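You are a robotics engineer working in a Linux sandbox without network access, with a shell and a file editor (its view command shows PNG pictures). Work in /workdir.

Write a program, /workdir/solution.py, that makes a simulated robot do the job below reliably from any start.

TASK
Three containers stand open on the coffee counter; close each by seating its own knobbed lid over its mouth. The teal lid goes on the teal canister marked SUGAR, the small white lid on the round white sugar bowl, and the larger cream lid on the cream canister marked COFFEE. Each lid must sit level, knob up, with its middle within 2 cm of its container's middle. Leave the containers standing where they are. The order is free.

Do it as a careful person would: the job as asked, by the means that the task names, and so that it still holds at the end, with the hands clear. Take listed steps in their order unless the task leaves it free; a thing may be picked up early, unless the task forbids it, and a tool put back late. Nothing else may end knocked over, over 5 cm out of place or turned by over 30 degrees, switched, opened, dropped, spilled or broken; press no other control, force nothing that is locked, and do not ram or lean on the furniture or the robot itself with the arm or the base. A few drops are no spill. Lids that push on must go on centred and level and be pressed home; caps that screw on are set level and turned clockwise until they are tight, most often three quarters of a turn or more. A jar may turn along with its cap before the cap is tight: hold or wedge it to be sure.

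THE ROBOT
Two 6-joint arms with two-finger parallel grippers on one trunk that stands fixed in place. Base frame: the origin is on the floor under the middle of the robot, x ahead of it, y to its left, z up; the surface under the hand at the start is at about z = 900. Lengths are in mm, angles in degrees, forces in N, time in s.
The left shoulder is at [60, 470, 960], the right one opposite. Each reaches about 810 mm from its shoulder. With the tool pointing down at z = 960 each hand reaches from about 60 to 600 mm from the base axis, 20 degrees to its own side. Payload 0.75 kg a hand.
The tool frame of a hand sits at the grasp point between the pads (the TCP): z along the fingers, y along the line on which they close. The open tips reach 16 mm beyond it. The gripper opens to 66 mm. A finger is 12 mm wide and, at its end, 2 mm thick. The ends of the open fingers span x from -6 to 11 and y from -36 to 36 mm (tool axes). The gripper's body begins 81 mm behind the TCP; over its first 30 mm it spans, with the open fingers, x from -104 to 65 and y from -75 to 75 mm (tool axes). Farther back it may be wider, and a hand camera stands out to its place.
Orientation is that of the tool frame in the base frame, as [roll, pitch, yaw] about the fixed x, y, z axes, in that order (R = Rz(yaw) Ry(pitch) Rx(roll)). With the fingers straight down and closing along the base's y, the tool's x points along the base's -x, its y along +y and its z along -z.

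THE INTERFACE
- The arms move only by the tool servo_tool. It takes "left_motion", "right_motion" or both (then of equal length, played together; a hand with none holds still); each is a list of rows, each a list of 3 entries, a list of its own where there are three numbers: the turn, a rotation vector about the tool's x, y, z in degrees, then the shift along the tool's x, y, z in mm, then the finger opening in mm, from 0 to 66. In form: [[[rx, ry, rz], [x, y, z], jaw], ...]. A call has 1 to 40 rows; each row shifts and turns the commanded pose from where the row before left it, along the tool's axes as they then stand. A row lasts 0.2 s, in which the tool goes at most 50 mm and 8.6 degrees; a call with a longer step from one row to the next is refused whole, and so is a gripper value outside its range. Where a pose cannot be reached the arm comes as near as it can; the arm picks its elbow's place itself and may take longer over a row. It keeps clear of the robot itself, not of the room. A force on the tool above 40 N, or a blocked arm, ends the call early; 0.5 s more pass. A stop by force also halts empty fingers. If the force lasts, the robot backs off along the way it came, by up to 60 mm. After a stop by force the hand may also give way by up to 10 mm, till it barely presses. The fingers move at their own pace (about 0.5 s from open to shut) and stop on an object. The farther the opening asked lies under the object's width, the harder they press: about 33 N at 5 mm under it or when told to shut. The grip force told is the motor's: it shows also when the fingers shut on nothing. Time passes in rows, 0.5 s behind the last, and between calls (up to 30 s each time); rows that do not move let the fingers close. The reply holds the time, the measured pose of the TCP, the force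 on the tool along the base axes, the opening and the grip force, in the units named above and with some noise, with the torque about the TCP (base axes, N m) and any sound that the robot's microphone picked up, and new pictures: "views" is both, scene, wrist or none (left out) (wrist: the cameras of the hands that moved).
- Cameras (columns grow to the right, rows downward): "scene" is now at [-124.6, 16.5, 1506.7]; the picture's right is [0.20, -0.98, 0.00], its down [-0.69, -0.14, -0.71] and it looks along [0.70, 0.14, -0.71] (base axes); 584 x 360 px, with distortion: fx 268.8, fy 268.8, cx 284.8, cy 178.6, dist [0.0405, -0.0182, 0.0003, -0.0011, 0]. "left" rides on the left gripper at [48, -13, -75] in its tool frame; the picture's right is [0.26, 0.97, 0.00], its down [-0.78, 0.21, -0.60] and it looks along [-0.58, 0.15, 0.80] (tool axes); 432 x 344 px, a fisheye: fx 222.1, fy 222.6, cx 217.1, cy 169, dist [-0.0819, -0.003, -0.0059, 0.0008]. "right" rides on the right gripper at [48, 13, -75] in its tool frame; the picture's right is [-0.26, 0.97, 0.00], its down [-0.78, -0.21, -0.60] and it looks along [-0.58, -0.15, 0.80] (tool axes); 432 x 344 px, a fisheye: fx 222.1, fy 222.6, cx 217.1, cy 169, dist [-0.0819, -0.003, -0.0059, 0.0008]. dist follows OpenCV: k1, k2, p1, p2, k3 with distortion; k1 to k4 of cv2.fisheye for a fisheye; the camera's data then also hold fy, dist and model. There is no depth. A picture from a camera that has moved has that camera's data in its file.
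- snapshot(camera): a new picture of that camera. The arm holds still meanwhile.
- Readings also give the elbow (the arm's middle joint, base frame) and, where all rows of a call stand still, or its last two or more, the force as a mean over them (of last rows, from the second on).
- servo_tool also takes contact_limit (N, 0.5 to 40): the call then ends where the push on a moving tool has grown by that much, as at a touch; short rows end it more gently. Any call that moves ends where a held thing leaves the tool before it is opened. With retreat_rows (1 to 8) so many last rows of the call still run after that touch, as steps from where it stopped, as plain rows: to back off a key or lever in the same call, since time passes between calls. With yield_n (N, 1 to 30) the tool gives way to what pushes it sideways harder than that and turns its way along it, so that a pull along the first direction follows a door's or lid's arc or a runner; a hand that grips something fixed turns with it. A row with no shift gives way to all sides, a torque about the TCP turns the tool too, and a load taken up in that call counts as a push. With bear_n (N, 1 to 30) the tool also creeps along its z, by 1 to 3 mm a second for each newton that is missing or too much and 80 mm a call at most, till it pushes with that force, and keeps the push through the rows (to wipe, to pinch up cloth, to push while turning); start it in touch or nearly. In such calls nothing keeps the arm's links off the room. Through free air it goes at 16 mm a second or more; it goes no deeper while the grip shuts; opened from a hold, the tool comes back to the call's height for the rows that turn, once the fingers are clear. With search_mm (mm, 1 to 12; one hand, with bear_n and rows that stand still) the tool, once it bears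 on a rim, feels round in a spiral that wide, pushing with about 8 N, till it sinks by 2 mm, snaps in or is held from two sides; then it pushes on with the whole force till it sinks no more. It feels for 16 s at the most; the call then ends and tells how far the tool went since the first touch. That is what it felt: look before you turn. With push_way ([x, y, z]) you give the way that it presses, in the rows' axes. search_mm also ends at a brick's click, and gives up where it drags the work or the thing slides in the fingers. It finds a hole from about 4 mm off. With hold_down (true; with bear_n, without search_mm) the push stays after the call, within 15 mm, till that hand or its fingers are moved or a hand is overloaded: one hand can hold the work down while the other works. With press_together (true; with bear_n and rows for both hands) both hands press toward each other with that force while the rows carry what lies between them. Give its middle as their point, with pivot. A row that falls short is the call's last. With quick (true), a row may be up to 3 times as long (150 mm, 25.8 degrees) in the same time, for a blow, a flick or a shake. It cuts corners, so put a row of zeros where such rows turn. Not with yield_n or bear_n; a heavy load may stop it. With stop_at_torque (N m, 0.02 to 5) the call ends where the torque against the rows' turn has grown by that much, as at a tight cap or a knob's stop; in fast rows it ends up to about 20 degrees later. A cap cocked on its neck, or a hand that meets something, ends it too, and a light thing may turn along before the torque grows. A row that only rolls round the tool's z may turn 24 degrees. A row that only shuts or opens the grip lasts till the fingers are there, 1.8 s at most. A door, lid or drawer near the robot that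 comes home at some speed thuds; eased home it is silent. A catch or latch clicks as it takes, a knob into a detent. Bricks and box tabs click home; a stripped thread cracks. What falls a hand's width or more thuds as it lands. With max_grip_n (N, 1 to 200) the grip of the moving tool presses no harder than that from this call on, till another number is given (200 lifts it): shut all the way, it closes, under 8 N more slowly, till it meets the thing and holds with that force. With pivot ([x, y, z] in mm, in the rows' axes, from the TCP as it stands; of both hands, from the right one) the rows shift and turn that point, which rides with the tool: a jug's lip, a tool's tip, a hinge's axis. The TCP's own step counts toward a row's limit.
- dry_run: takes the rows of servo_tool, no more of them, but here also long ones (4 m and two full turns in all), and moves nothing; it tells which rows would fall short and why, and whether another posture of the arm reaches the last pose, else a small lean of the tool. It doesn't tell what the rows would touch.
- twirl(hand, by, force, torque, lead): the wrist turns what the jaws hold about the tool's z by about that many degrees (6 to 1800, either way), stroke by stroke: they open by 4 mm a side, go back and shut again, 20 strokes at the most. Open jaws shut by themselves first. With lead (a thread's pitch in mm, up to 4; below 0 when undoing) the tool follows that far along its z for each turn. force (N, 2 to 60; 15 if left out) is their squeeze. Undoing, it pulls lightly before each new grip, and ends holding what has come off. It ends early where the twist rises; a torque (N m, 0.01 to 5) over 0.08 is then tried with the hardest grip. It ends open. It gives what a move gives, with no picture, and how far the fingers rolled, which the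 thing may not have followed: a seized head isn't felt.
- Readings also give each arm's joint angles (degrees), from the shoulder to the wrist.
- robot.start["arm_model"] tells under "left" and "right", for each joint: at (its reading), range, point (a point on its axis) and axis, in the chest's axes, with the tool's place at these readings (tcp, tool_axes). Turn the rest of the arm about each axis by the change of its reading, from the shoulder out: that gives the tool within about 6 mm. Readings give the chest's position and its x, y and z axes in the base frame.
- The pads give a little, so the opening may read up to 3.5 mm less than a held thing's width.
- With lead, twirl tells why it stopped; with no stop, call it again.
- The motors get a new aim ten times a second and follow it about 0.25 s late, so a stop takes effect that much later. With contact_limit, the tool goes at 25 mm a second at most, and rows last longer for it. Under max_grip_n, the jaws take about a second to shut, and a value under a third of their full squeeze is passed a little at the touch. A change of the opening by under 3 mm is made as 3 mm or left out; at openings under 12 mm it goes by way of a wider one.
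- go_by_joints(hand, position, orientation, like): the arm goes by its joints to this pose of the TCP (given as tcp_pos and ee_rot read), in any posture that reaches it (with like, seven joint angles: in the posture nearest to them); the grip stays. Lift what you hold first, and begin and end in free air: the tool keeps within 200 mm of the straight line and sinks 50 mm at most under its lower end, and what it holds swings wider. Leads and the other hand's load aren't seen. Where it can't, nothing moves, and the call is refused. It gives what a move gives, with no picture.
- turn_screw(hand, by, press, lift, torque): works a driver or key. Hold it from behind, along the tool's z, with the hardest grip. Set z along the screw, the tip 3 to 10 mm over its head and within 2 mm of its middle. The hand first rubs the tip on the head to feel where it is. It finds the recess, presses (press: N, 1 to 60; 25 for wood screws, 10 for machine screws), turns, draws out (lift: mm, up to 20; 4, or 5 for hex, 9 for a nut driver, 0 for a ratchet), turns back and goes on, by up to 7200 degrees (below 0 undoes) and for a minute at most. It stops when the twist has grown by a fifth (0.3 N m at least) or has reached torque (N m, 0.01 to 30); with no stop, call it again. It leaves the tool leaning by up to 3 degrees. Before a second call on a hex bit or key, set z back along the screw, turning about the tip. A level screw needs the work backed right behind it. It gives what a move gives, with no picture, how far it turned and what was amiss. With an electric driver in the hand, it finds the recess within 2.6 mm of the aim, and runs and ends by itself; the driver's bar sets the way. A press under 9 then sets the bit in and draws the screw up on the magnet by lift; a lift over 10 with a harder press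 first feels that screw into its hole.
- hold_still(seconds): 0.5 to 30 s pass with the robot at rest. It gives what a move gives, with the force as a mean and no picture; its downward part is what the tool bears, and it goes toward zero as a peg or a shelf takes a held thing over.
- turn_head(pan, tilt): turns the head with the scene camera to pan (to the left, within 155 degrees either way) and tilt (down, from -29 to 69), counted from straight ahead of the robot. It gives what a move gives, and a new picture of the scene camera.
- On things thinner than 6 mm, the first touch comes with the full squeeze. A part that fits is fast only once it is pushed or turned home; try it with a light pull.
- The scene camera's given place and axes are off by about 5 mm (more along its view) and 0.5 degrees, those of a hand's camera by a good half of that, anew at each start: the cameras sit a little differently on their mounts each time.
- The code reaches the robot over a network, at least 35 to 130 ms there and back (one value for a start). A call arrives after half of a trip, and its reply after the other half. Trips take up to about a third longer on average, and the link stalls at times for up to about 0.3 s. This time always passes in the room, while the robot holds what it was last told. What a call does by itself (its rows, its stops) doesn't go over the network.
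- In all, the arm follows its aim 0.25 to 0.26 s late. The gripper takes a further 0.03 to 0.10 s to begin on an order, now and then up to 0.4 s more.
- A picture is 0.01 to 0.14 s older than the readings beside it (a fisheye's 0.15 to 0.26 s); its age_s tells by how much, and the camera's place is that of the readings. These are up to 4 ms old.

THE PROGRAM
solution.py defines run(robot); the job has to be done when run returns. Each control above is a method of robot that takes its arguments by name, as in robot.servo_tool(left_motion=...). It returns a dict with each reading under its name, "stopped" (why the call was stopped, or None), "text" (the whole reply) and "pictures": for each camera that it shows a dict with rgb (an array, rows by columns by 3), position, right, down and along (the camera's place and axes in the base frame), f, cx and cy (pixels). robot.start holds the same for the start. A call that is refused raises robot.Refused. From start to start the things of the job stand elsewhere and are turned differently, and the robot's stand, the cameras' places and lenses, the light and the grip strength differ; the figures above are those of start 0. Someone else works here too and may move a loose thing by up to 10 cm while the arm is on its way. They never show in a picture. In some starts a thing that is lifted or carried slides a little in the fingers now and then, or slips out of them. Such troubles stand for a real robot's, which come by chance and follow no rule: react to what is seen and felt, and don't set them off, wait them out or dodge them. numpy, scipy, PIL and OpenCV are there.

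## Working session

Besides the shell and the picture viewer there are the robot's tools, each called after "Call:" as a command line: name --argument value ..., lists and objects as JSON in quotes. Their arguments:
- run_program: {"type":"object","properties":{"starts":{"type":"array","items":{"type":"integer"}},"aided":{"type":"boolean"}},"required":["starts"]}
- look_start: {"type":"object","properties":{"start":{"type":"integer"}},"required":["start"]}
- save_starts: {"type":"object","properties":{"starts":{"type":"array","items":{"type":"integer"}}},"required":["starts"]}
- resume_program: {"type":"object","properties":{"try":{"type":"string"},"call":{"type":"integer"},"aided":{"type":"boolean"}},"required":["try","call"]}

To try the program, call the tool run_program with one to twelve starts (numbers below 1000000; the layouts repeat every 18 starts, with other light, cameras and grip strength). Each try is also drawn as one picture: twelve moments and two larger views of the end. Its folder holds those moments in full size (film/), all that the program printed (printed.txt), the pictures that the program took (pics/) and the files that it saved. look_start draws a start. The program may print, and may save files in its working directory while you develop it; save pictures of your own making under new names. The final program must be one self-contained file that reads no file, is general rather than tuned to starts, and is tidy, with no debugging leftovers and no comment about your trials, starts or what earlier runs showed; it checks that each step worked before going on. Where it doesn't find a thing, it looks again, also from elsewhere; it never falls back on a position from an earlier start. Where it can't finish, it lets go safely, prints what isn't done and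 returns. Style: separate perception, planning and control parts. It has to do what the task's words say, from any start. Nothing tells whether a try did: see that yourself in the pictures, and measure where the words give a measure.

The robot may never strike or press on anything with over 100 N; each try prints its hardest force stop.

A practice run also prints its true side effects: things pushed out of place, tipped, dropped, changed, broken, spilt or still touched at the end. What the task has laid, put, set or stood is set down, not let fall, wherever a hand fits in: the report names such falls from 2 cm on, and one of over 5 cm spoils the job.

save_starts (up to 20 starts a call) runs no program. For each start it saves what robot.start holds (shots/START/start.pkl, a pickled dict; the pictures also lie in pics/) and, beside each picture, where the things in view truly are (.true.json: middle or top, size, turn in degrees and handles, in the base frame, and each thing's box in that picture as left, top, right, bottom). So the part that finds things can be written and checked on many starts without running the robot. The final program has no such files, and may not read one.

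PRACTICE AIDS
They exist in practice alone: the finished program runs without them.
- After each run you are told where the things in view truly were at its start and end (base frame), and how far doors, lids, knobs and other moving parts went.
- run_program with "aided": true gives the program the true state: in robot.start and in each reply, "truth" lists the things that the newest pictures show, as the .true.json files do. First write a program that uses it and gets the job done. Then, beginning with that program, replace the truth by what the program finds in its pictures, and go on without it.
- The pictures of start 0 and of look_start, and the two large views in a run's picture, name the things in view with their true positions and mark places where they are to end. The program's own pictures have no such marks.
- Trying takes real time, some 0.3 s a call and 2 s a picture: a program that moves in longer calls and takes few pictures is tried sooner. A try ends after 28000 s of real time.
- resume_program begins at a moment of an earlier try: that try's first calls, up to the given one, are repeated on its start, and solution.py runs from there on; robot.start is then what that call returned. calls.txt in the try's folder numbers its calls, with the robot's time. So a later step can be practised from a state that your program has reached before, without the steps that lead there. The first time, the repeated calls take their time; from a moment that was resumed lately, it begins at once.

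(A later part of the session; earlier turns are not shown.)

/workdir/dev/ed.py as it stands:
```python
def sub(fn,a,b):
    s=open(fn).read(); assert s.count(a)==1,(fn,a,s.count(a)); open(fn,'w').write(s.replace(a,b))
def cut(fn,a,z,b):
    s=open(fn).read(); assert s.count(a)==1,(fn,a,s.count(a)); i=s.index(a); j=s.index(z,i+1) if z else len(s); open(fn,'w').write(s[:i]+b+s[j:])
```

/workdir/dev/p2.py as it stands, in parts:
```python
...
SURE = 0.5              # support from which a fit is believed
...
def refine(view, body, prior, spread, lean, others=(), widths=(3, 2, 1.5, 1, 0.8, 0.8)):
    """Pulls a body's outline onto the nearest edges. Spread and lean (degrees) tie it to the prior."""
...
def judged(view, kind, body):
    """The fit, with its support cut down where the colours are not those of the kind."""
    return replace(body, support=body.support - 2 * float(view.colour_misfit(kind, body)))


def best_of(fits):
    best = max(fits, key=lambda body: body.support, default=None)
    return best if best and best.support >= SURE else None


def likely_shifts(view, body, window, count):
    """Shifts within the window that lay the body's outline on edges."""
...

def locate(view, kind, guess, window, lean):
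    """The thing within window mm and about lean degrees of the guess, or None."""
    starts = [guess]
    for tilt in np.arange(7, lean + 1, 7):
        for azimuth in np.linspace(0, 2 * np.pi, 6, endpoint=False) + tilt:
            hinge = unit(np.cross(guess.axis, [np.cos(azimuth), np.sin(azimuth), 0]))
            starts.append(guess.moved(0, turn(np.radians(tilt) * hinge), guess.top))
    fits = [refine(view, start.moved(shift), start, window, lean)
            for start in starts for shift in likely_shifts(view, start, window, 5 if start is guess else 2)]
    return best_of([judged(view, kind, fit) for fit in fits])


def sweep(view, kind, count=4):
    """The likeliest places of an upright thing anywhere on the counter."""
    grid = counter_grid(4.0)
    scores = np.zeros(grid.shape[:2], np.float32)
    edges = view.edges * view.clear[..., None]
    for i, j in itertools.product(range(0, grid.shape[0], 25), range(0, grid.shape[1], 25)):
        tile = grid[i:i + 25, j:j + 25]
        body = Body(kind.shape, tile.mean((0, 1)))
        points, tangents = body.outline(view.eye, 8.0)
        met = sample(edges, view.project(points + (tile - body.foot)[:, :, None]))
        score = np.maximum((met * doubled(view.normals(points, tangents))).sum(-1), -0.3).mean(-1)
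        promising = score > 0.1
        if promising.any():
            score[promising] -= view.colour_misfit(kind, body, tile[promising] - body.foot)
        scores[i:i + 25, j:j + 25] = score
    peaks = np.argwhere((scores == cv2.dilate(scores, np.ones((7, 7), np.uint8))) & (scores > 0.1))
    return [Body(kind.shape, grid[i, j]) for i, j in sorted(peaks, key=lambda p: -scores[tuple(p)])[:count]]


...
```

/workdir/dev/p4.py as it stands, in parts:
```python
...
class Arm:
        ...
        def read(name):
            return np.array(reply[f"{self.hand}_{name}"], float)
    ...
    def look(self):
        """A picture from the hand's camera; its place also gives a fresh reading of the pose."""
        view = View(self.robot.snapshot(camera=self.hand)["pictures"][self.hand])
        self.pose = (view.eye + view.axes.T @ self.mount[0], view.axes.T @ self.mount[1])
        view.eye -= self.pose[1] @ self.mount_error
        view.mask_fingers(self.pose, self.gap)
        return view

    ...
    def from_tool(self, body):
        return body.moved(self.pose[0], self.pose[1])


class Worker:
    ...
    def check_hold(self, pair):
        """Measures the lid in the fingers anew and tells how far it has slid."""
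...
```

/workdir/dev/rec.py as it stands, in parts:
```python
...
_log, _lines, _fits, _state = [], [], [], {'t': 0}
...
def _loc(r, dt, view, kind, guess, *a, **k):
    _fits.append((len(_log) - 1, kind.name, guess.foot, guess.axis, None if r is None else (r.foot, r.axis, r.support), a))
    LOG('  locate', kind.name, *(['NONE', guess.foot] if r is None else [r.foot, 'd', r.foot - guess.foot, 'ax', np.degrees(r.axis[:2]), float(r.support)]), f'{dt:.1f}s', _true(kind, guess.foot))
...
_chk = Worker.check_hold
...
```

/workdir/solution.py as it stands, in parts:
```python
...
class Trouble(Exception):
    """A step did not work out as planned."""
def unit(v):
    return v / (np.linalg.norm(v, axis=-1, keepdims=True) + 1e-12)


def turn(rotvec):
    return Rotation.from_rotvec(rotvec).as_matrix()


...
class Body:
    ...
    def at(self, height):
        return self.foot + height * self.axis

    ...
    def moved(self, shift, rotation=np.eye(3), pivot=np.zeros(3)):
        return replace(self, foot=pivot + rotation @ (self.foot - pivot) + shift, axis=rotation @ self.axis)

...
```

```bash
cd /workdir/dev && cat p4.py; cat rec.py build.sh v.sh
```

```text
# ----------------------------------------------------------------------------------------------
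# Control
# ----------------------------------------------------------------------------------------------

OPEN = 66.0
TOUCH = 17.0    # force reading, friction included, at which a lid surely rests on something
PRESS = 36.0    # force reading up to which a lid is pressed home
TRIES = 6
# Sideways shifts at which a lid is offered to the mouth, one after the other.
FEELERS = [(0, 0, 0)] + [(r * np.cos(a), r * np.sin(a), 0) for r, first in ((2.0, 0.0), (3.2, 1.05))
                         for a in first + 2.09 * np.arange(3)]


class Arm:
    """Moves one arm in the base frame and keeps track of its command."""

    def __init__(self, robot, hand):
        self.robot, self.hand = robot, hand
        self.chain = Chain(robot.start, hand)
        self.take_reading(robot.start)
        self.aim, self.jaw, self.aim_known = self.pose, OPEN, False
        camera = View(robot.start["pictures"][hand])
        self.mount = (camera.axes @ (self.pose[0] - camera.eye), camera.axes @ self.pose[1])
        self.mount_error = finger_shift(camera, self.pose, self.gap)
        self.parked = (np.array([290.0, self.chain.shoulder[1], COUNTER + 230]), tool_axes(0, 20))

    def take_reading(self, reply):
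        def read(name):
            return np.array(reply[f"{self.hand}_{name}"], float)
        self.pose = (read("tcp_pos"), Rotation.from_euler("xyz", read("ee_rot"), degrees=True).as_matrix())
        self.all_joints = read("joint angles")
        self.joints = np.radians(self.all_joints)[self.chain.live]
        self.force, self.gap = read("force"), float(read("finger_gap"))
        self.heard = str(reply.get("heard", ""))

    def look(self):
        """A picture from the hand's camera; its place also gives a fresh reading of the pose."""
        view = View(self.robot.snapshot(camera=self.hand)["pictures"][self.hand])
        self.pose = (view.eye + view.axes.T @ self.mount[0], view.axes.T @ self.mount[1])
        view.eye -= self.pose[1] @ self.mount_error
        view.mask_fingers(self.pose, self.gap)
        return view

    def command(self, control, aim, **arguments):
        """Makes one call that should leave the command at the aim."""
        try:
            reply = control(**arguments)
        except self.robot.Refused as refusal:
            raise Trouble(f"a move was refused: {refusal}") from None
        self.take_reading(reply)
        if reply["stopped"] or "out of reach" in reply["text"]:
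            self.aim, self.aim_known = self.pose, False
            raise Trouble(reply["stopped"] or f"the {self.hand} hand fell short")
        self.aim = aim

    def play(self, poses):
        """Commands the poses, one row each."""
        for first in range(0, len(poses), 40):
            chunk = poses[first:first + 40]
            rows = [[np.degrees(rotvec_of(a[1].T @ b[1])).tolist(), (a[1].T @ (b[0] - a[0])).tolist(), self.jaw]
                    for a, b in zip([self.aim] + chunk, chunk)]
            self.command(self.robot.servo_tool, chunk[-1], **{self.hand + "_motion": rows})

    def move(self, *waypoints, step=35.0):
        aims = self.chain.commands([self.pose] + through([self.pose, *waypoints], step), self.aim, self.joints)
        self.play(aims + aims[-1:])

    def travel(self, pose):
        """Takes the empty hand up, across and down to the pose."""
        self.move(*plan_travel(self.pose, pose))

    def park(self):
        """Takes the empty hand out of the way. A move to an absolute pose makes the command known."""
        if np.linalg.norm(self.pose[0] - self.parked[0]) > 25:
            self.travel(self.parked)
        if not self.aim_known:
            self.command(self.robot.go_by_joints, self.parked, hand=self.hand, position=self.parked[0].tolist(),
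                         orientation=Rotation.from_matrix(self.parked[1]).as_euler("xyz", degrees=True).tolist(),
                         like=self.all_joints.tolist())
            self.aim_known = True

    def nudge(self, pose):
        self.play(self.chain.fine_commands(self.pose, pose, self.aim, self.joints))

    def settle(self, pose, level=0.7, height=1.5):
        """Comes down to within that many mm of the pose, in shrinking steps so that no joint has to turn back."""
        for _ in range(7):
            error = pose_error(pose, self.pose)
            above = -error[2]
            centred = np.hypot(*error[:2]) < level and np.linalg.norm(error[3:]) < 7
            if above < (height if centred else -height / 2):
                return
            self.nudge(lifted(pose, min(above - 0.8, 0.35 * above)))

    def lower(self, pose):
        """Goes down the upright through the pose, to its height or till the hand is borne up."""
        heights = [self.pose[0][2]]
        while heights[-1] > pose[0][2] and "snap" not in self.heard:
            self.nudge(lifted(pose, heights[-1] - 3 - pose[0][2]))
            heights.append(self.pose[0][2])
            if self.force[2] > TOUCH or (len(heights) > 3 and heights[-4] - heights[-1] < 1.5):
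                return

    def press(self):
        """Presses straight down, harder and harder, till something snaps or the force is at its limit."""
        start = self.pose
        for _ in range(24):
            if "snap" in self.heard or np.linalg.norm(self.force) > PRESS or self.pose[0][2] < start[0][2] - 12:
                return
            self.nudge(lifted(start, self.pose[0][2] - 3.5 - start[0][2]))

    def ease(self):
        """Moves the command to where the hand neither presses nor pulls."""
        offset = self.chain.forward(self.joints)[1] @ self.chain.slack(self.pose).mean(0)
        self.play(between(self.aim, (self.pose[0] + offset[:3], turn(offset[3:] / 200) @ self.pose[1]), 15.0))

    def set_jaw(self, opening):
        self.jaw = opening
        self.play([self.aim] * 2)

    def in_tool(self, body):
        return body.moved(-self.pose[0], self.pose[1].T, self.pose[0])

    def from_tool(self, body):
        return body.moved(self.pose[0], self.pose[1])


class Worker:
    """An arm that works by its own camera.

    It learns how its readings differ from the head camera's map (offset) and how the true hand is
    tilted against them (skew, in the tool frame). Held is the lid in its fingers, in the tool frame.
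    """

    def __init__(self, arm):
        self.arm = arm
        self.offset, self.skew = np.zeros(3), np.eye(3)
        self.held = None

    def sight(self, kind, expected, window, lean=4.0):
        """Finds a thing near where it is expected. Gives it in the base frame and in the tool frame."""
        arm = self.arm
        view = arm.look()
        seen = locate(view, kind, arm.from_tool(arm.in_tool(expected).moved(0, self.skew.T)), window, lean)
        if seen is None:
            raise Trouble(f"the {kind.name} is not where it was")
        seen = arm.in_tool(seen)
        if angle_between(expected.axis, UP) < 0.1:
            self.skew = swing(seen.axis, arm.pose[1].T @ UP)
        return arm.from_tool(seen.moved(0, self.skew)), seen

    def survey(self, pair, container, axes):
        """Where the lid has to meet the rim, as measured from the pose that will put it there."""
        arm = self.arm
        body = container.moved(self.offset)
        arm.travel(backed(holding(pair, lid_on_rim(pair, body), axes), STAND_OFF))
        body, _ = self.sight(pair.container, body, 40)
        arm.move(lifted(holding(pair, lid_on_rim(pair, body), axes), 20), step=15)
        body, _ = self.sight(pair.container, body, 12)
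        arm.settle(holding(pair, lid_on_rim(pair, body), axes), level=2, height=4)
        body, seen = self.sight(pair.container, body, 8)
        self.offset = body.top - container.top
        return lid_on_rim(pair, arm.from_tool(seen))

    def pick(self, pair, lid, axes):
        """Closes the fingers on the lid's knob."""
        arm = self.arm
        body = lid.moved(self.offset)
        arm.travel(backed(holding(pair, body, axes), STAND_OFF))
        body, seen = self.sight(pair.lid, body, 35)
        for _ in range(3):
            arm.move(lifted(holding(pair, body, axes), 24), step=15)
            body, seen = self.sight(pair.lid, body, 12)
            for above, level, height in ((6, 2.0, 3.0), (0, 0.9, 0.8)):
                miss = seen.at(pair.knob) - pair.grip
                arm.settle(lifted((arm.pose[0] + arm.pose[1] @ self.skew @ miss, axes), above), level, height)
                body, seen = self.sight(pair.lid, body, 8)
            LOG('   miss', seen.at(pair.knob) - pair.grip)
            if np.linalg.norm(seen.at(pair.knob) - pair.grip) < 3:
                break
        else:
            raise Trouble("the fingers do not get round the knob")
        self.held = seen.moved(-seen.at(pair.knob) * [0, 1, 0])
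        arm.set_jaw(0.0)
        self.check_hold(pair)

    def check_hold(self, pair):
        """Measures the lid in the fingers anew and tells how far it has slid."""
        arm = self.arm
        if arm.gap < 6:
            raise Trouble(f"the {pair.lid.name} is not in the fingers")
        view = arm.look()
        guess = arm.from_tool(self.held)
        seen = locate(view, pair.lid, guess, 8, 7) or locate(view, pair.lid, guess, 16, 21)
        if seen is None:
            raise Trouble(f"the {pair.lid.name} is not seen in the fingers")
        self.held = arm.in_tool(seen)
        return np.linalg.norm(seen.foot - guess.foot)

    def bring(self, pair, goal, axes, bodies):
        """Carries the held lid to just above the goal."""
        arm = self.arm
        route = plan_carry(arm.chain, arm.joints, lifted(arm.pose, HOVER),
                           lifted(placing(self.held, goal, axes), HOVER), self.held,
                           [body.moved(self.offset) for body in bodies])
        for leg in ([lifted(arm.pose, 15), route[0]], route[1:]):
            arm.move(*leg, step=25)
            self.check_hold(pair)

    def seat(self, pair, rim, axes):
        """Lowers the hovering lid into the mouth and presses it home."""
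        arm = self.arm
        for shift in FEELERS:
            goal = rim.moved(np.array(shift))
            if arm.pose[0][2] < placing(self.held, goal, axes)[0][2] + 12:
                arm.move(no_lower(arm.pose, placing(self.held, goal, axes)[0][2] + 20), step=8)
            for above, level in ((8, 1.5), (3, 0.7)):
                self.check_hold(pair)
                arm.settle(lifted(placing(self.held, goal, axes), above), level, height=2.5)
            arm.lower(lifted(placing(self.held, goal, axes), -pair.sink - 6))
            snapped = "snap" in arm.heard
            self.check_hold(pair)
            lid = arm.from_tool(self.held)
            proud = (lid.foot - rim.foot) @ rim.axis + pair.sink
            LOG('   proud', proud, angle_between(lid.axis, rim.axis), lid.foot - rim.at(-pair.sink), snapped)
            if proud < -4:
                raise Trouble(f"the {pair.container.name} is not under the lid")
            if proud < 0.4 * pair.sink and angle_between(lid.axis, rim.axis) < 3.5:
                if pair.snaps:
                    arm.press()
                return
        raise Trouble(f"the {pair.lid.name} does not sink in")

    def let_go(self):
        """Takes the weight off the lid, opens a little and rises clear before it opens fully."""
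        arm = self.arm
        arm.ease()
        arm.set_jaw(min(OPEN, arm.gap + 12))
        self.held = None
        arm.move(lifted(arm.pose, 25), step=12)
        arm.jaw = OPEN

    def inspect(self, pair, rim, axes):
        """Checks from close by that the lid sits level, centred and all the way down."""
        self.arm.move(backed(holding(pair, rim, axes), 45))
        seated = rim.moved(-pair.sink * rim.axis)
        lid = locate(self.arm.look(), pair.lid, seated, 20, 8)
        LOG('   after', lid and (lid.foot - seated.foot, angle_between(lid.axis, rim.axis)))
        if not lid or abs((lid.foot - seated.foot) @ rim.axis) > 3 or angle_between(lid.axis, rim.axis) > 3.5:
            raise Trouble(f"the {pair.lid.name} does not sit right")

    def put_down(self, pair, spot, axes, bodies):
        """Sets the held lid on the counter."""
        goal = Body(pair.lid.shape, spot + self.offset, axes @ self.skew.T @ axes.T @ UP)
        self.bring(pair, goal, axes, bodies)
        self.arm.lower(lifted(placing(self.held, goal, axes), -20))


class Job:
    """Keeps the head camera's map of the counter and closes the containers one by one."""

    def __init__(self, robot):
        self.robot = robot
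        self.workers = {hand: Worker(Arm(robot, hand)) for hand in HANDS}
        self.chains = {hand: worker.arm.chain for hand, worker in self.workers.items()}
        self.things, self.closed = {}, set()

    def glance(self):
        """A picture from the head with the hands masked."""
        view = View(self.robot.turn_head(pan=0, tilt=46)["pictures"]["scene"])
        for worker in self.workers.values():
            view.mask_hull(GRIPPER @ worker.arm.pose[1].T + worker.arm.pose[0] - worker.offset)
        return view

    def look_round(self):
        for worker in self.workers.values():
            worker.arm.park()
        kinds = [kind for pair in PAIRS
                 for kind in ((pair.closed,) if pair in self.closed else (pair.container, pair.lid))]
        view = self.glance()
        self.things = find_standing(view, kinds, [])
        self.things.update(find_standing(view, [MILK_JUG], self.things.values()))

    def obstacles(self, pair):
        return [replace(body, shape=JUG_WITH_HANDLE) if kind == MILK_JUG else body
                for kind, body in self.things.items() if kind != pair.lid]

    def close(self, pair):
        for kind in (pair.container, pair.lid):
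            if kind not in self.things:
                raise Trouble(f"the {kind.name} is not found")
        lid, container, bodies = self.things[pair.lid], self.things[pair.container], self.obstacles(pair)
        plan = plan_transfer(self.chains, pair, lid, lid_on_rim(pair, container), bodies)
        if plan is None:
            raise Trouble(f"no hand can take the {pair.lid.name} to the {pair.container.name}")
        worker = self.workers[plan.hand]
        rim = worker.survey(pair, container, plan.place)
        try:
            worker.pick(pair, lid, plan.pick)
            worker.bring(pair, rim, plan.place, bodies)
            if has_moved(self.glance(), container, [*beside(container, self.things.values()),
                                                    worker.arm.from_tool(worker.held).moved(-worker.offset)]):
                raise Trouble(f"the {pair.container.name} has been moved")
            worker.seat(pair, rim, plan.place)
        except Trouble as trouble:
            LOG('trouble', trouble)
            if worker.held and worker.arm.gap > 6:
                worker.put_down(pair, lid.foot, plan.pick, bodies)
            raise
        finally:
            if worker.held:
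                worker.let_go()
        worker.inspect(pair, rim, plan.place)
        self.closed.add(pair)

    def run(self):
        tries = dict.fromkeys(PAIRS, 0)
        while True:
            self.look_round()
            waiting = [pair for pair in PAIRS if pair not in self.closed and tries[pair] < 3]
            if not waiting:
                return
            pair = min(waiting, key=lambda pair: tries[pair] // 2)
            tries[pair] += 1
            try:
                self.close(pair)
            except Trouble as trouble:
                print(f"{pair.container.name}: {trouble}")


def run(robot):
    Job(robot).run()


# ---- development recorder
import pickle as _pk, time as _time, traceback as _tb
np.set_printoptions(precision=1, suppress=True, linewidth=200)
_log, _lines, _fits, _state = [], [], [], {'t': 0}
def LOG(*a): _lines.append(f"{len(_log)-1:3} " + ' '.join(f'{x:.2f}' if isinstance(x, float) else str(x) for x in a))
class _Rec:
    def __init__(s, r): s._r = r; s.start = r.start; s.Refused = r.Refused; _log.append(('start', r.start))
    def __getattr__(s, n):
        def f(**k):
            r = getattr(s._r, n)(**k); _log.append((n, r)); _state['t'] = r.get('t', _state['t'])
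            if r.get('stopped'): LOG('STOP', r['stopped'])
            for l in r['text'].split('\n'):
                if any(w in l for w in ('sound', 'heard', 'thud', 'click', 'out of reach')): LOG('TEXT', l)
            return r
        return f
def _wrap(name, after):
    g = globals()[name]
    def f(*a, **k):
        t = _time.process_time(); r = g(*a, **k); after(r, _time.process_time() - t, *a, **k); return r
    globals()[name] = f
def _true(kind, near):
    T = [t for t in _log[-1][1].get('truth', []) if ('lid' in t['name']) == ('lid' in kind.name) and 'tilt' in t]
    if not T: return ''
    t = min(T, key=lambda t: np.linalg.norm(np.array(t['centre']) - near)); return f"true {t['centre']} {t['tilt']}"
def _loc(r, dt, view, kind, guess, *a, **k):
    _fits.append((len(_log) - 1, kind.name, guess.foot, guess.axis, None if r is None else (r.foot, r.axis, r.support), a))
    LOG('  locate', kind.name, *(['NONE', guess.foot] if r is None else [r.foot, 'd', r.foot - guess.foot, 'ax', np.degrees(r.axis[:2]), float(r.support)]), f'{dt:.1f}s', _true(kind, guess.foot))
_wrap('locate', _loc)
_wrap('find_standing', lambda r, dt, *a, **k: LOG('found', '; '.join(f'{k.name} {b.foot[:2].round()} {b.support:.2f}' for k, b in r.items())))
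_wrap('plan_transfer', lambda r, dt, ch, pair, lid, goal, *a: LOG('plan', pair.lid.name, r and (r.hand, r.tilt, round(float(r.cost), 1), [round(float(np.degrees(np.arctan2(-R[0, 1], R[1, 1])) - ch[r.hand].bearing(b.foot))) for R, b in ((r.pick, lid), (r.place, goal))]), f'{dt:.1f}s', 't', _state['t']))
_aims = []
_cmd = Arm.command
def _command(s, *a, **k):
    try: _cmd(s, *a, **k)
    finally: _aims.append((len(_log) - 1, s.hand, s.aim))
Arm.command = _command
_nud = Arm.nudge
def _nudge(s, p):
    _nud(s, p); LOG('   ' + _tb.extract_stack()[-2].name, s.pose[0] - p[0], s.aim[0] - s.pose[0], s.force.round(), float(s.pose[0][2]))
Arm.nudge = _nudge
_chk = Worker.check_hold
def _check(s, pair):
    r = _chk(s, pair); _lines[-1] += f' | knob {s.held.at(pair.knob)} gap {s.arm.gap}'; return r
Worker.check_hold = _check
_wrap('finger_shift', lambda r, *a: LOG('mount', r))
_wrap('has_moved', lambda r, dt, v, b, o: LOG('moved', r, len(v.trace(b, o)[0]), fit_standing(v, b, o).foot - b.foot, float(fit_standing(v, b, o).support)))
_run, _print = run, print
def print(*a): LOG('PRINT', *a); _print(*[str(x)[:110] for x in a])
def run(robot):
    try: _run(_Rec(robot))
    except Exception: LOG(_tb.format_exc()); raise
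    finally:
        _pk.dump(_log, open('log.pkl', 'wb')); _pk.dump(_fits, open('fits.pkl', 'wb')); _pk.dump(_aims, open('aims.pkl', 'wb')); open('dev.txt', 'w').write('\n'.join(_lines) + '\n')
cd /workdir/dev; cat p1.py p2.py p3.py p4.py > main.py; if [ "$1" = final ]; then cp main.py ../solution.py; else cat main.py rec.py $1 > ../solution.py; fi
cd /workdir/runs; sed 's/ [0-9]\.[0-9]s//; s/  */ /g; s/\[ /[/g; s/locate //; s/array//' $1/dev.txt
```

```bash
cd /workdir/dev && cat ds.py dv.py ed.py t7.py rp.py; ls /workdir/runs; ls /workdir/runs/009_start8; cat /workdir/shots/8/pics/*scene.true.json | head -80
```

```text
import main; from main import *; from dv import *
import glob
KINDS={k.name:k for p in PAIRS for k in (p.container,p.lid,p.closed)}; KINDS['milk jug']=MILK_JUG
def cases(pats):
    out=[]
    for d in sorted(sum((glob.glob('../runs/'+p) for p in pats),[])):
        l=pickle.load(open(d+'/log.pkl','rb'))
        class R: start=l[0][1]
        A={h:Arm(R,h) for h in HANDS}
        for i,name,foot,axis,res,args in pickle.load(open(d+'/fits.pkl','rb')):
            h=list(l[i][1]['pictures'])[0]
            if h=='scene': continue
            a=A[h]; a.take_reading([r for n,r in l[:i+1] if 't' in r][-1]); R.snapshot=lambda camera:l[i][1]
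            v=a.look(); k=KINDS[name]
            out.append(dict(id=d.split('/')[-1].replace('_start','/')+f':{i}',view=v,kind=k,guess=Body(k.shape,foot,axis),fit=res and Body(k.shape,*res),args=args,pose=a.pose,gap=a.gap,truth=l[i][1].get('truth')))
    return out
def tile(v,b,txt,size=320,others=()):
    k=4; im=up((255*(np.clip(v.rgb-25,0,255)/255)**.7).astype('u1'),k); px=v.trace(b,others)[1]; dots(im,px,k,(255,0,0),2 if v.fisheye else 1)
    px=v.project(b.outline(v.eye,4)[0]); c=(px.max(0)+px.min(0))/2*k; s=min(int((np.ptp(px,axis=0).max()+30)*k),1700)
    im=cv2.resize(cv2.getRectSubPix(im,(s,s),(float(c[0]),float(c[1]))),(size,size),interpolation=cv2.INTER_AREA)
    if v.fisheye: im=np.ascontiguousarray(im[::-1,::-1])
    cv2.putText(im,txt,(3,14),0,.45,(255,255,0),1); return im
import pickle,cv2,numpy as np
from cam import up,dots,save,truth
np.set_printoptions(precision=2,suppress=True,linewidth=170)
def load(n):
    import glob
    return pickle.load(open(glob.glob(f'/workdir/runs/{n:03d}_*/log.pkl')[0],'rb'))
def P(l,i): return list(l[i][1]['pictures'].values())[0]
def draw(view,bodies,k=2,crop=None,txt='',others=()):
    im=up(view.rgb.astype('u1'),k); allp=[]
    for b in bodies:
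        pts,px,n,lab,_=view.trace(b,[o for o in others if o is not b]); dots(im,px,k,(255,0,0),1); allp.append(px)
    if crop:
        px=np.vstack(allp)
        if len(px)==0: px=np.array([[0,0],[431,343.]])
        c=(px.max(0)+px.min(0))/2*k; s=int((np.ptp(px,axis=0).max()+24)*k)
        im=cv2.resize(cv2.getRectSubPix(im,(s,s),(float(c[0]),float(c[1]))),(crop,crop),interpolation=cv2.INTER_AREA)
    if view.fisheye: im=np.ascontiguousarray(im[::-1,::-1])
    cv2.putText(im,txt,(3,14),0,.45,(255,255,0),1)
    return im
def sheet(ims,nc,fn='/tmp/a.png'):
    ims=list(ims)
    while len(ims)%nc: ims.append(ims[0]*0)
    save(fn,np.vstack([np.hstack(ims[i:i+nc]) for i in range(0,len(ims),nc)]))
def sub(fn,a,b):
    s=open(fn).read(); assert s.count(a)==1,(fn,a,s.count(a)); open(fn,'w').write(s.replace(a,b))
def cut(fn,a,z,b):
    s=open(fn).read(); assert s.count(a)==1,(fn,a,s.count(a)); i=s.index(a); j=s.index(z,i+1) if z else len(s); open(fn,'w').write(s[:i]+b+s[j:])
exec(open('p1.py').read()+open('p2.py').read()); from dv import *
import time,glob,sys
N=['sugar bowl','sugar bowl lid','canister','lid','canister','lid']; K=[k for p in PAIRS for k in(p.container,p.lid)]
for d in sorted(glob.glob('../shots/*')):
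    s=int(d.split('/')[-1]); v=View(pickle.load(open(d+'/start.pkl','rb'))['pictures']['scene']); T=truth(s); t0=time.time()
    F=find_standing(v,K+[MILK_JUG],[]); o=f'{s:4}'
    for n,k in zip(N,K):
        if k in F: e=min(level_distance(np.array(t['centre']),F[k].foot) for t in T if t['name']==n); o+=f'  {F[k].support:.2f}/{e:3.0f}'+('!' if e>25 else ' ')
        else: o+='      -    '
    print(o,[(k.name,b.foot,round(b.support,2)) for k,b in F.items() if k not in K],[t['centre'] for t in T if 'milk' in t['name']],round(time.time()-t0,1))
import pickle,numpy as np
np.set_printoptions(precision=2,suppress=True,linewidth=200)
def replay(d):
    G={}; exec(open(f'../runs/{d}/solution.py').read().split('# ---- development')[0],G); G['LOG']=G['print']=lambda *a:0
    l=pickle.load(open(f'../runs/{d}/log.pkl','rb'))
    class R:
        start=l[0][1]; Refused=KeyError; i=0
        def __getattr__(s,n):
            def f(**k): R.i+=1; assert l[R.i][0]==n; return l[R.i][1]
            return f
    D=[]; A=G['Arm']; op=A.command; ol=A.led
    def led(s,p): s.tgt=p; return ol(s,p)
    def command(s,*a,**k):
        op(s,*a,**k); q0=s.chain.inverse(s.pose,s.joints); q1=s.chain.inverse(s.aim,s.joints); t=getattr(s,'tgt',None); s.tgt=None
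        D.append(dict(i=R.i,hand=s.hand,q=np.degrees(s.joints),qp=np.degrees(q0),qa=None if q1 is None else np.degrees(q1),qt=t and np.degrees(s.chain.inverse(t,s.joints)),pose=s.pose,aim=s.aim,tgt=t,force=s.force))
    A.command=command; A.led=led; G['run'](R()); pickle.dump(D,open(f'/tmp/{d}.pkl','wb')); return D
if __name__=='__main__':
    for d in ('007_start17','007_start8','007_start1'): replay(d)
002_start0
003_start0
004_start4
006_start4
007_start1
007_start17
007_start8
008_start8
009_start8
aims.pkl
calls.txt
dev.txt
film
film.png
fits.pkl
log.pkl
pics
printed.txt
solution.py
{"time_s": 0.0, "things": [{"name": "lid", "centre": [420.0, 300.0, 922.0], "size": [101.0, 101.0, 44.0], "yaw": -90.0, "tilt": 0, "foot_top_z": [900.0, 944.0], "handles": [[420.0, 300.0, 939.0]], "box": [203, 160, 234, 184]}, {"name": "canister", "centre": [466.0, 135.0, 945.0], "size": [96.0, 96.0, 90.0], "yaw": -172.0, "tilt": 0, "foot_top_z": [900.0, 990.0], "box": [252, 142, 281, 178]}, {"name": "sugar bowl lid", "centre": [433.0, 12.0, 918.0], "size": [78.0, 78.0, 36.0], "yaw": -22.0, "tilt": 0, "foot_top_z": [900.0, 936.0], "handles": [[433.0, 12.0, 932.0]], "box": [290, 169, 313, 185]}, {"name": "sugar bowl", "centre": [624.0, 117.0, 932.0], "size": [89.0, 89.0, 65.0], "yaw": -78.0, "tilt": 0, "foot_top_z": [900.0, 965.0], "box": [267, 125, 290, 146]}, {"name": "lid", "centre": [420.0, -200.0, 922.0], "size": [101.0, 101.0, 44.0], "yaw": -90.0, "tilt": 0, "foot_top_z": [900.0, 944.0], "handles": [[420.0, -200.0, 939.0]], "box": [349, 172, 381, 198]}, {"name": "canister", "centre": [593.0, -12.0, 945.0], "size": [96.0, 96.0, 90.0], "yaw": 14.0, "tilt": 0, "foot_top_z": [900.0, 990.0], "box": [298, 122, 325, 156]}]}
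```

View /workdir/start0/pics/000_scene.png

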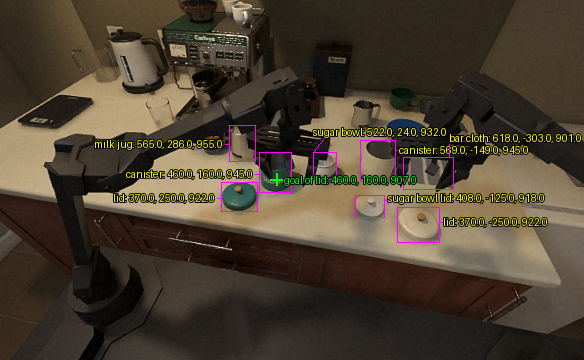

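```bash
cd /workdir/dev && python3 - <<'E'
from ed import *
cut('p2.py','def locate(view','def sweep(','''def fits_near(view, guess, window, lean):
    """Ways to lay the body on the picture's edges, within window mm and about lean degrees of the guess."""
    starts = [guess]
    for tilt in np.arange(7, lean + 1, 7):
        for azimuth in np.linspace(0, 2 * np.pi, 6, endpoint=False) + tilt:
            hinge = unit(np.cross(guess.axis, [np.cos(azimuth), np.sin(azimuth), 0]))
            starts.append(guess.moved(0, turn(np.radians(tilt) * hinge), guess.top))
    return [refine(view, guess, guess, window, lean)] + [
        refine(view, start.moved(shift), start, window, lean)
        for start in starts for shift in likely_shifts(view, start, window, 5 if start is guess else 2)]


def locate(view, kind, guess, window, lean):
    """The thing of this kind near the guess, or None."""
    return best_of([judged(view, kind, fit) for fit in fits_near(view, guess, window, lean)])


''')
cut('p4.py','    def check_hold','    def bring','''    def check_hold(self, pair):
        """Measures anew how the lid lies in the fingers."""
        arm = self.arm
        if arm.gap < 6:
            raise Trouble(f"the {pair.lid.name} is not in the fingers")
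        view = arm.look()
        for window, lean, enough in ((8, 7, 0.7), (16, 21, SURE)):
            fits = map(arm.in_tool, fits_near(view, arm.from_tool(self.held), window, lean))
            seen = best_of([fit for fit in fits if abs(fit.at(pair.knob)[1]) < 2.5])
            if seen and seen.support >= enough:
                self.held = seen
                return
        raise Trouble(f"the {pair.lid.name} is not seen in the fingers")

''')
sub('rec.py','''    r = _chk(s, pair); _lines[-1] += f' | knob {s.held.at(pair.knob)} gap {s.arm.gap}'; return r''',
'''    h = s.held
    try: _chk(s, pair)
    finally:
        g, r = s.arm.from_tool(h), (None if s.held is h else s.arm.from_tool(s.held))
        if _log[-1][0] == 'snapshot': _loc(r, 0, None, pair.lid, g, 'held')
        _lines[-1] += f' | knob {s.held.at(pair.knob)} gap {s.arm.gap}\'''')
E
sh build.sh; python3 -c "import ast;ast.parse(open('/workdir/solution.py').read())"
```

```text
(no output)
```

Call:
run_program --starts '[2,7,14]' --aided true

```text
start 2: the program ran to its end; ended at 409 s after 277 calls; force stops 0; side effects: none; picture: runs/010_start2/film.png
truly, at the start (base frame, mm): lid middle [320.0, 150.0, 922.0], turned -90.0 degrees; canister middle [330.0, 19.0, 945.0], turned 48.0 degrees; sugar bowl lid middle [296.0, -191.0, 918.0], turned -93.0 degrees; sugar bowl middle [487.0, -81.0, 932.0], turned -155.0 degrees; lid middle [320.0, -350.0, 922.0], turned -90.0 degrees; canister middle [453.0, -251.0, 945.0], turned -95.0 degrees; blue latte cup middle [526.0, 334.0, 932.0], turned 110.0 degrees; grind button middle [646.0, 374.0, 1168.0], slid to -0.0 (shut 0.0, open 2.0); power button middle [652.0, 374.0, 1192.0], slid to -0.0 (shut 0.0, open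 2.0); dose dial middle [643.0, 331.0, 1176.0], turned to 60.0 degrees (shut 0.0, open 60.0); bar cloth middle [568.0, -403.0, 901.0], its own corners [[489.0, -318.0, 901.0], [484.0, -477.0, 901.0], [643.0, -484.0, 903.0], [648.0, -325.0, 901.0]], 100% lying open; tumbler middle [635.0, 560.0, 946.0], turned -90.0 degrees; program button middle [649.0, 286.0, 1180.0], slid to -0.0 (shut 0.0, open 2.0); portafilter middle [635.0, 286.0, 1104.0], turned -104.0 degrees; one-cup button middle [649.0, 255.0, 1180.0], slid to -0.0 (shut 0.0, open 2.0); drip tray middle [674.0, 331.0, 935.0], turned -90.0 degrees
truly, at the end (base frame, mm): lid middle [330.0, 19.0, 998.0], turned -99.0 degrees; canister middle [330.0, 19.0, 945.0], turned 48.0 degrees; sugar bowl lid middle [488.0, -76.0, 976.0], turned -77.0 degrees; sugar bowl middle [488.0, -77.0, 932.0], turned -155.0 degrees; lid middle [451.0, -248.0, 997.0], turned -87.0 degrees; canister middle [451.0, -248.0, 945.0], turned -95.0 degrees; blue latte cup middle [526.0, 334.0, 932.0], turned 110.0 degrees; bar cloth middle [568.0, -403.0, 901.0], its own corners [[489.0, -318.0, 901.0], [484.0, -477.0, 901.0], [643.0, -484.0, 903.0], [648.0, -325.0, 901.0]], 100% lying open; grind button middle [646.0, 374.0, 1168.0], slid to -0.0 (shut 0.0, open 2.0); power button middle [652.0, 374.0, 1192.0], slid to -0.0 (shut 0.0, open 2.0); dose dial middle [643.0, 331.0, 1176.0], turned to 60.0 degrees (shut 0.0, open 60.0); milk jug middle [515.0, 186.0, 955.0], turned -118.0 degrees; program button middle [649.0, 286.0, 1180.0], slid to -0.0 (shut 0.0, open 2.0); tumbler middle [635.0, 560.0, 946.0], turned -90.0 degrees; one-cup button middle [649.0, 255.0, 1180.0], slid to -0.0 (shut 0.0, open 2.0); portafilter middle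 [635.0, 286.0, 1104.0], turned -104.0 degrees
truly, parts that move: grind button slides from 0 (shut) to 2 (open) mm: -0 at the start, -0 to -0 on the way, -0 at the end; power button slides from 0 (shut) to 2 (open) mm: -0 at the start, -0 to -0 on the way, -0 at the end; dose dial turns from 0 (shut) to 60 (open) degrees: 60 at the start, 60 to 60 on the way, 60 at the end; program button slides from 0 (shut) to 2 (open) mm: -0 at the start, -0 to -0 on the way, -0 at the end; one-cup button slides from 0 (shut) to 2 (open) mm: -0 at the start, -0 to -0 on the way, -0 at the end; steam wand turns from 0 (shut) to 45 (open) degrees: -0 at the start, -0 to -0 on the way, -0 at the end; steam dial turns from 0 (shut) to 60 (open) degrees: 0 at the start, 0 to 0 on the way, 0 at the end; two-cup button slides from 0 (shut) to 2 (open) mm: -0 at the start, -0 to -0 on the way, -0 at the end
sugar bowl: the white lid is not where it was
sugar bowl: the white lid does not sink in

start 7: the program ran to its end; ended at 217 s after 131 calls; force stops 0; side effects: none; picture: runs/010_start7/film.png
truly, at the start (base frame, mm): lid middle [370.0, 200.0, 922.0], turned -90.0 degrees; canister middle [429.0, 84.0, 945.0], turned 96.0 degrees; sugar bowl lid middle [311.0, -74.0, 918.0], turned 59.0 degrees; sugar bowl middle [597.0, -19.0, 932.0], turned 134.0 degrees; lid middle [370.0, -300.0, 922.0], turned -90.0 degrees; canister middle [542.0, -192.0, 945.0], turned 19.0 degrees; milk jug middle [565.0, 236.0, 955.0], turned -118.0 degrees; bar cloth middle [618.0, -353.0, 901.0], its own corners [[539.0, -268.0, 901.0], [534.0, -427.0, 901.0], [693.0, -434.0, 903.0], [698.0, -275.0, 901.0]], 100% lying open
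truly, at the end (base frame, mm): lid middle [428.0, 82.0, 998.0], turned -94.0 degrees; canister middle [428.0, 82.0, 945.0], turned 96.0 degrees; sugar bowl lid middle [600.0, -18.0, 976.0], turned 0.0 degrees; sugar bowl middle [599.0, -19.0, 932.0], turned 135.0 degrees; lid middle [543.0, -193.0, 998.0], turned -88.0 degrees; canister middle [543.0, -193.0, 945.0], turned 20.0 degrees; blue latte cup middle [576.0, 384.0, 932.0], turned 110.0 degrees; milk jug middle [565.0, 236.0, 955.0], turned -118.0 degrees; grind button middle [696.0, 424.0, 1168.0], slid to -0.0 (shut 0.0, open 2.0); bar cloth middle [618.0, -353.0, 901.0], its own corners [[539.0, -268.0, 901.0], [534.0, -427.0, 901.0], [693.0, -434.0, 903.0], [698.0, -275.0, 901.0]], 100% lying open; dose dial middle [693.0, 381.0, 1176.0], turned to 60.0 degrees (shut 0.0, open 60.0); power button middle [702.0, 424.0, 1192.0], slid to -0.0 (shut 0.0, open 2.0); program button middle [699.0, 336.0, 1180.0], slid to -0.0 (shut 0.0, open 2.0); one-cup button middle [699.0, 305.0, 1180.0], slid to -0.0 (shut 0.0, open 2.0); top coffee cabinet drawer middle [505.0, 300.0, 771.0], slid to 0.0 (shut 0.0, open 475.0)
truly, parts that move: grind button slides from 0 (shut) to 2 (open) mm: -0 at the start, -0 to -0 on the way, -0 at the end; dose dial turns from 0 (shut) to 60 (open) degrees: 60 at the start, 60 to 60 on the way, 60 at the end; power button slides from 0 (shut) to 2 (open) mm: -0 at the start, -0 to -0 on the way, -0 at the end; program button slides from 0 (shut) to 2 (open) mm: -0 at the start, -0 to -0 on the way, -0 at the end; one-cup button slides from 0 (shut) to 2 (open) mm: -0 at the start, -0 to -0 on the way, -0 at the end; steam wand turns from 0 (shut) to 45 (open) degrees: -0 at the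 start, -0 to -0 on the way, -0 at the end; steam dial turns from 0 (shut) to 60 (open) degrees: 0 at the start, 0 to 0 on the way, 0 at the end; two-cup button slides from 0 (shut) to 2 (open) mm: -0 at the start, -0 to -0 on the way, -0 at the end

start 14: the program ran to its end; ended at 222 s after 138 calls; force stops 0; side effects: none; picture: runs/010_start14/film.png
truly, at the start (base frame, mm): lid middle [370.0, 200.0, 922.0], turned -90.0 degrees; canister middle [401.0, 51.0, 945.0], turned -172.0 degrees; sugar bowl lid middle [327.0, -67.0, 918.0], turned -155.0 degrees; sugar bowl middle [555.0, -27.0, 932.0], turned -142.0 degrees; lid middle [370.0, -300.0, 922.0], turned -90.0 degrees; canister middle [509.0, -201.0, 945.0], turned -149.0 degrees; milk jug middle [565.0, 237.0, 955.0], turned -118.0 degrees; bar cloth middle [618.0, -353.0, 901.0], its own corners [[539.0, -268.0, 901.0], [534.0, -427.0, 901.0], [693.0, -434.0, 903.0], [698.0, -275.0, 901.0]], 100% lying open
truly, at the end (base frame, mm): lid middle [405.0, 51.0, 998.0], turned -101.0 degrees; canister middle [405.0, 51.0, 945.0], turned -173.0 degrees; sugar bowl lid middle [556.0, -26.0, 976.0], turned -170.0 degrees; sugar bowl middle [556.0, -25.0, 932.0], turned -143.0 degrees; lid middle [510.0, -201.0, 997.0], turned -88.0 degrees; canister middle [510.0, -201.0, 945.0], turned -149.0 degrees; blue latte cup middle [576.0, 384.0, 932.0], turned 110.0 degrees; milk jug middle [565.0, 237.0, 955.0], turned -118.0 degrees; grind button middle [696.0, 424.0, 1168.0], slid to -0.0 (shut 0.0, open 2.0); dose dial middle [693.0, 381.0, 1176.0], turned to 60.0 degrees (shut 0.0, open 60.0); bar cloth middle [618.0, -353.0, 901.0], its own corners [[539.0, -268.0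, 901.0], [534.0, -427.0, 901.0], [693.0, -434.0, 903.0], [698.0, -275.0, 901.0]], 100% lying open; power button middle [702.0, 424.0, 1192.0], slid to -0.0 (shut 0.0, open 2.0); program button middle [699.0, 336.0, 1180.0], slid to -0.0 (shut 0.0, open 2.0); one-cup button middle [699.0, 305.0, 1180.0], slid to -0.0 (shut 0.0, open 2.0)
truly, parts that move: grind button slides from 0 (shut) to 2 (open) mm: -0 at the start, -0 to -0 on the way, -0 at the end; dose dial turns from 0 (shut) to 60 (open) degrees: 60 at the start, 60 to 60 on the way, 60 at the end; power button slides from 0 (shut) to 2 (open) mm: -0 at the start, -0 to -0 on the way, -0 at the end; program button slides from 0 (shut) to 2 (open) mm: -0 at the start, -0 to -0 on the way, -0 at the end; one-cup button slides from 0 (shut) to 2 (open) mm: -0 at the start, -0 to -0 on the way, -0 at the end; steam wand turns from 0 (shut) to 45 (open) degrees: -0 at the start, -0 to -0 on the way, -0 at the end; two-cup button slides from 0 (shut) to 2 (open) mm: -0 at the start, -0 to -0 on the way, -0 at the end; steam dial turns from 0 (shut) to 60 (open) degrees: 0 at the start, 0 to 0 on the way, 0 at the end
```

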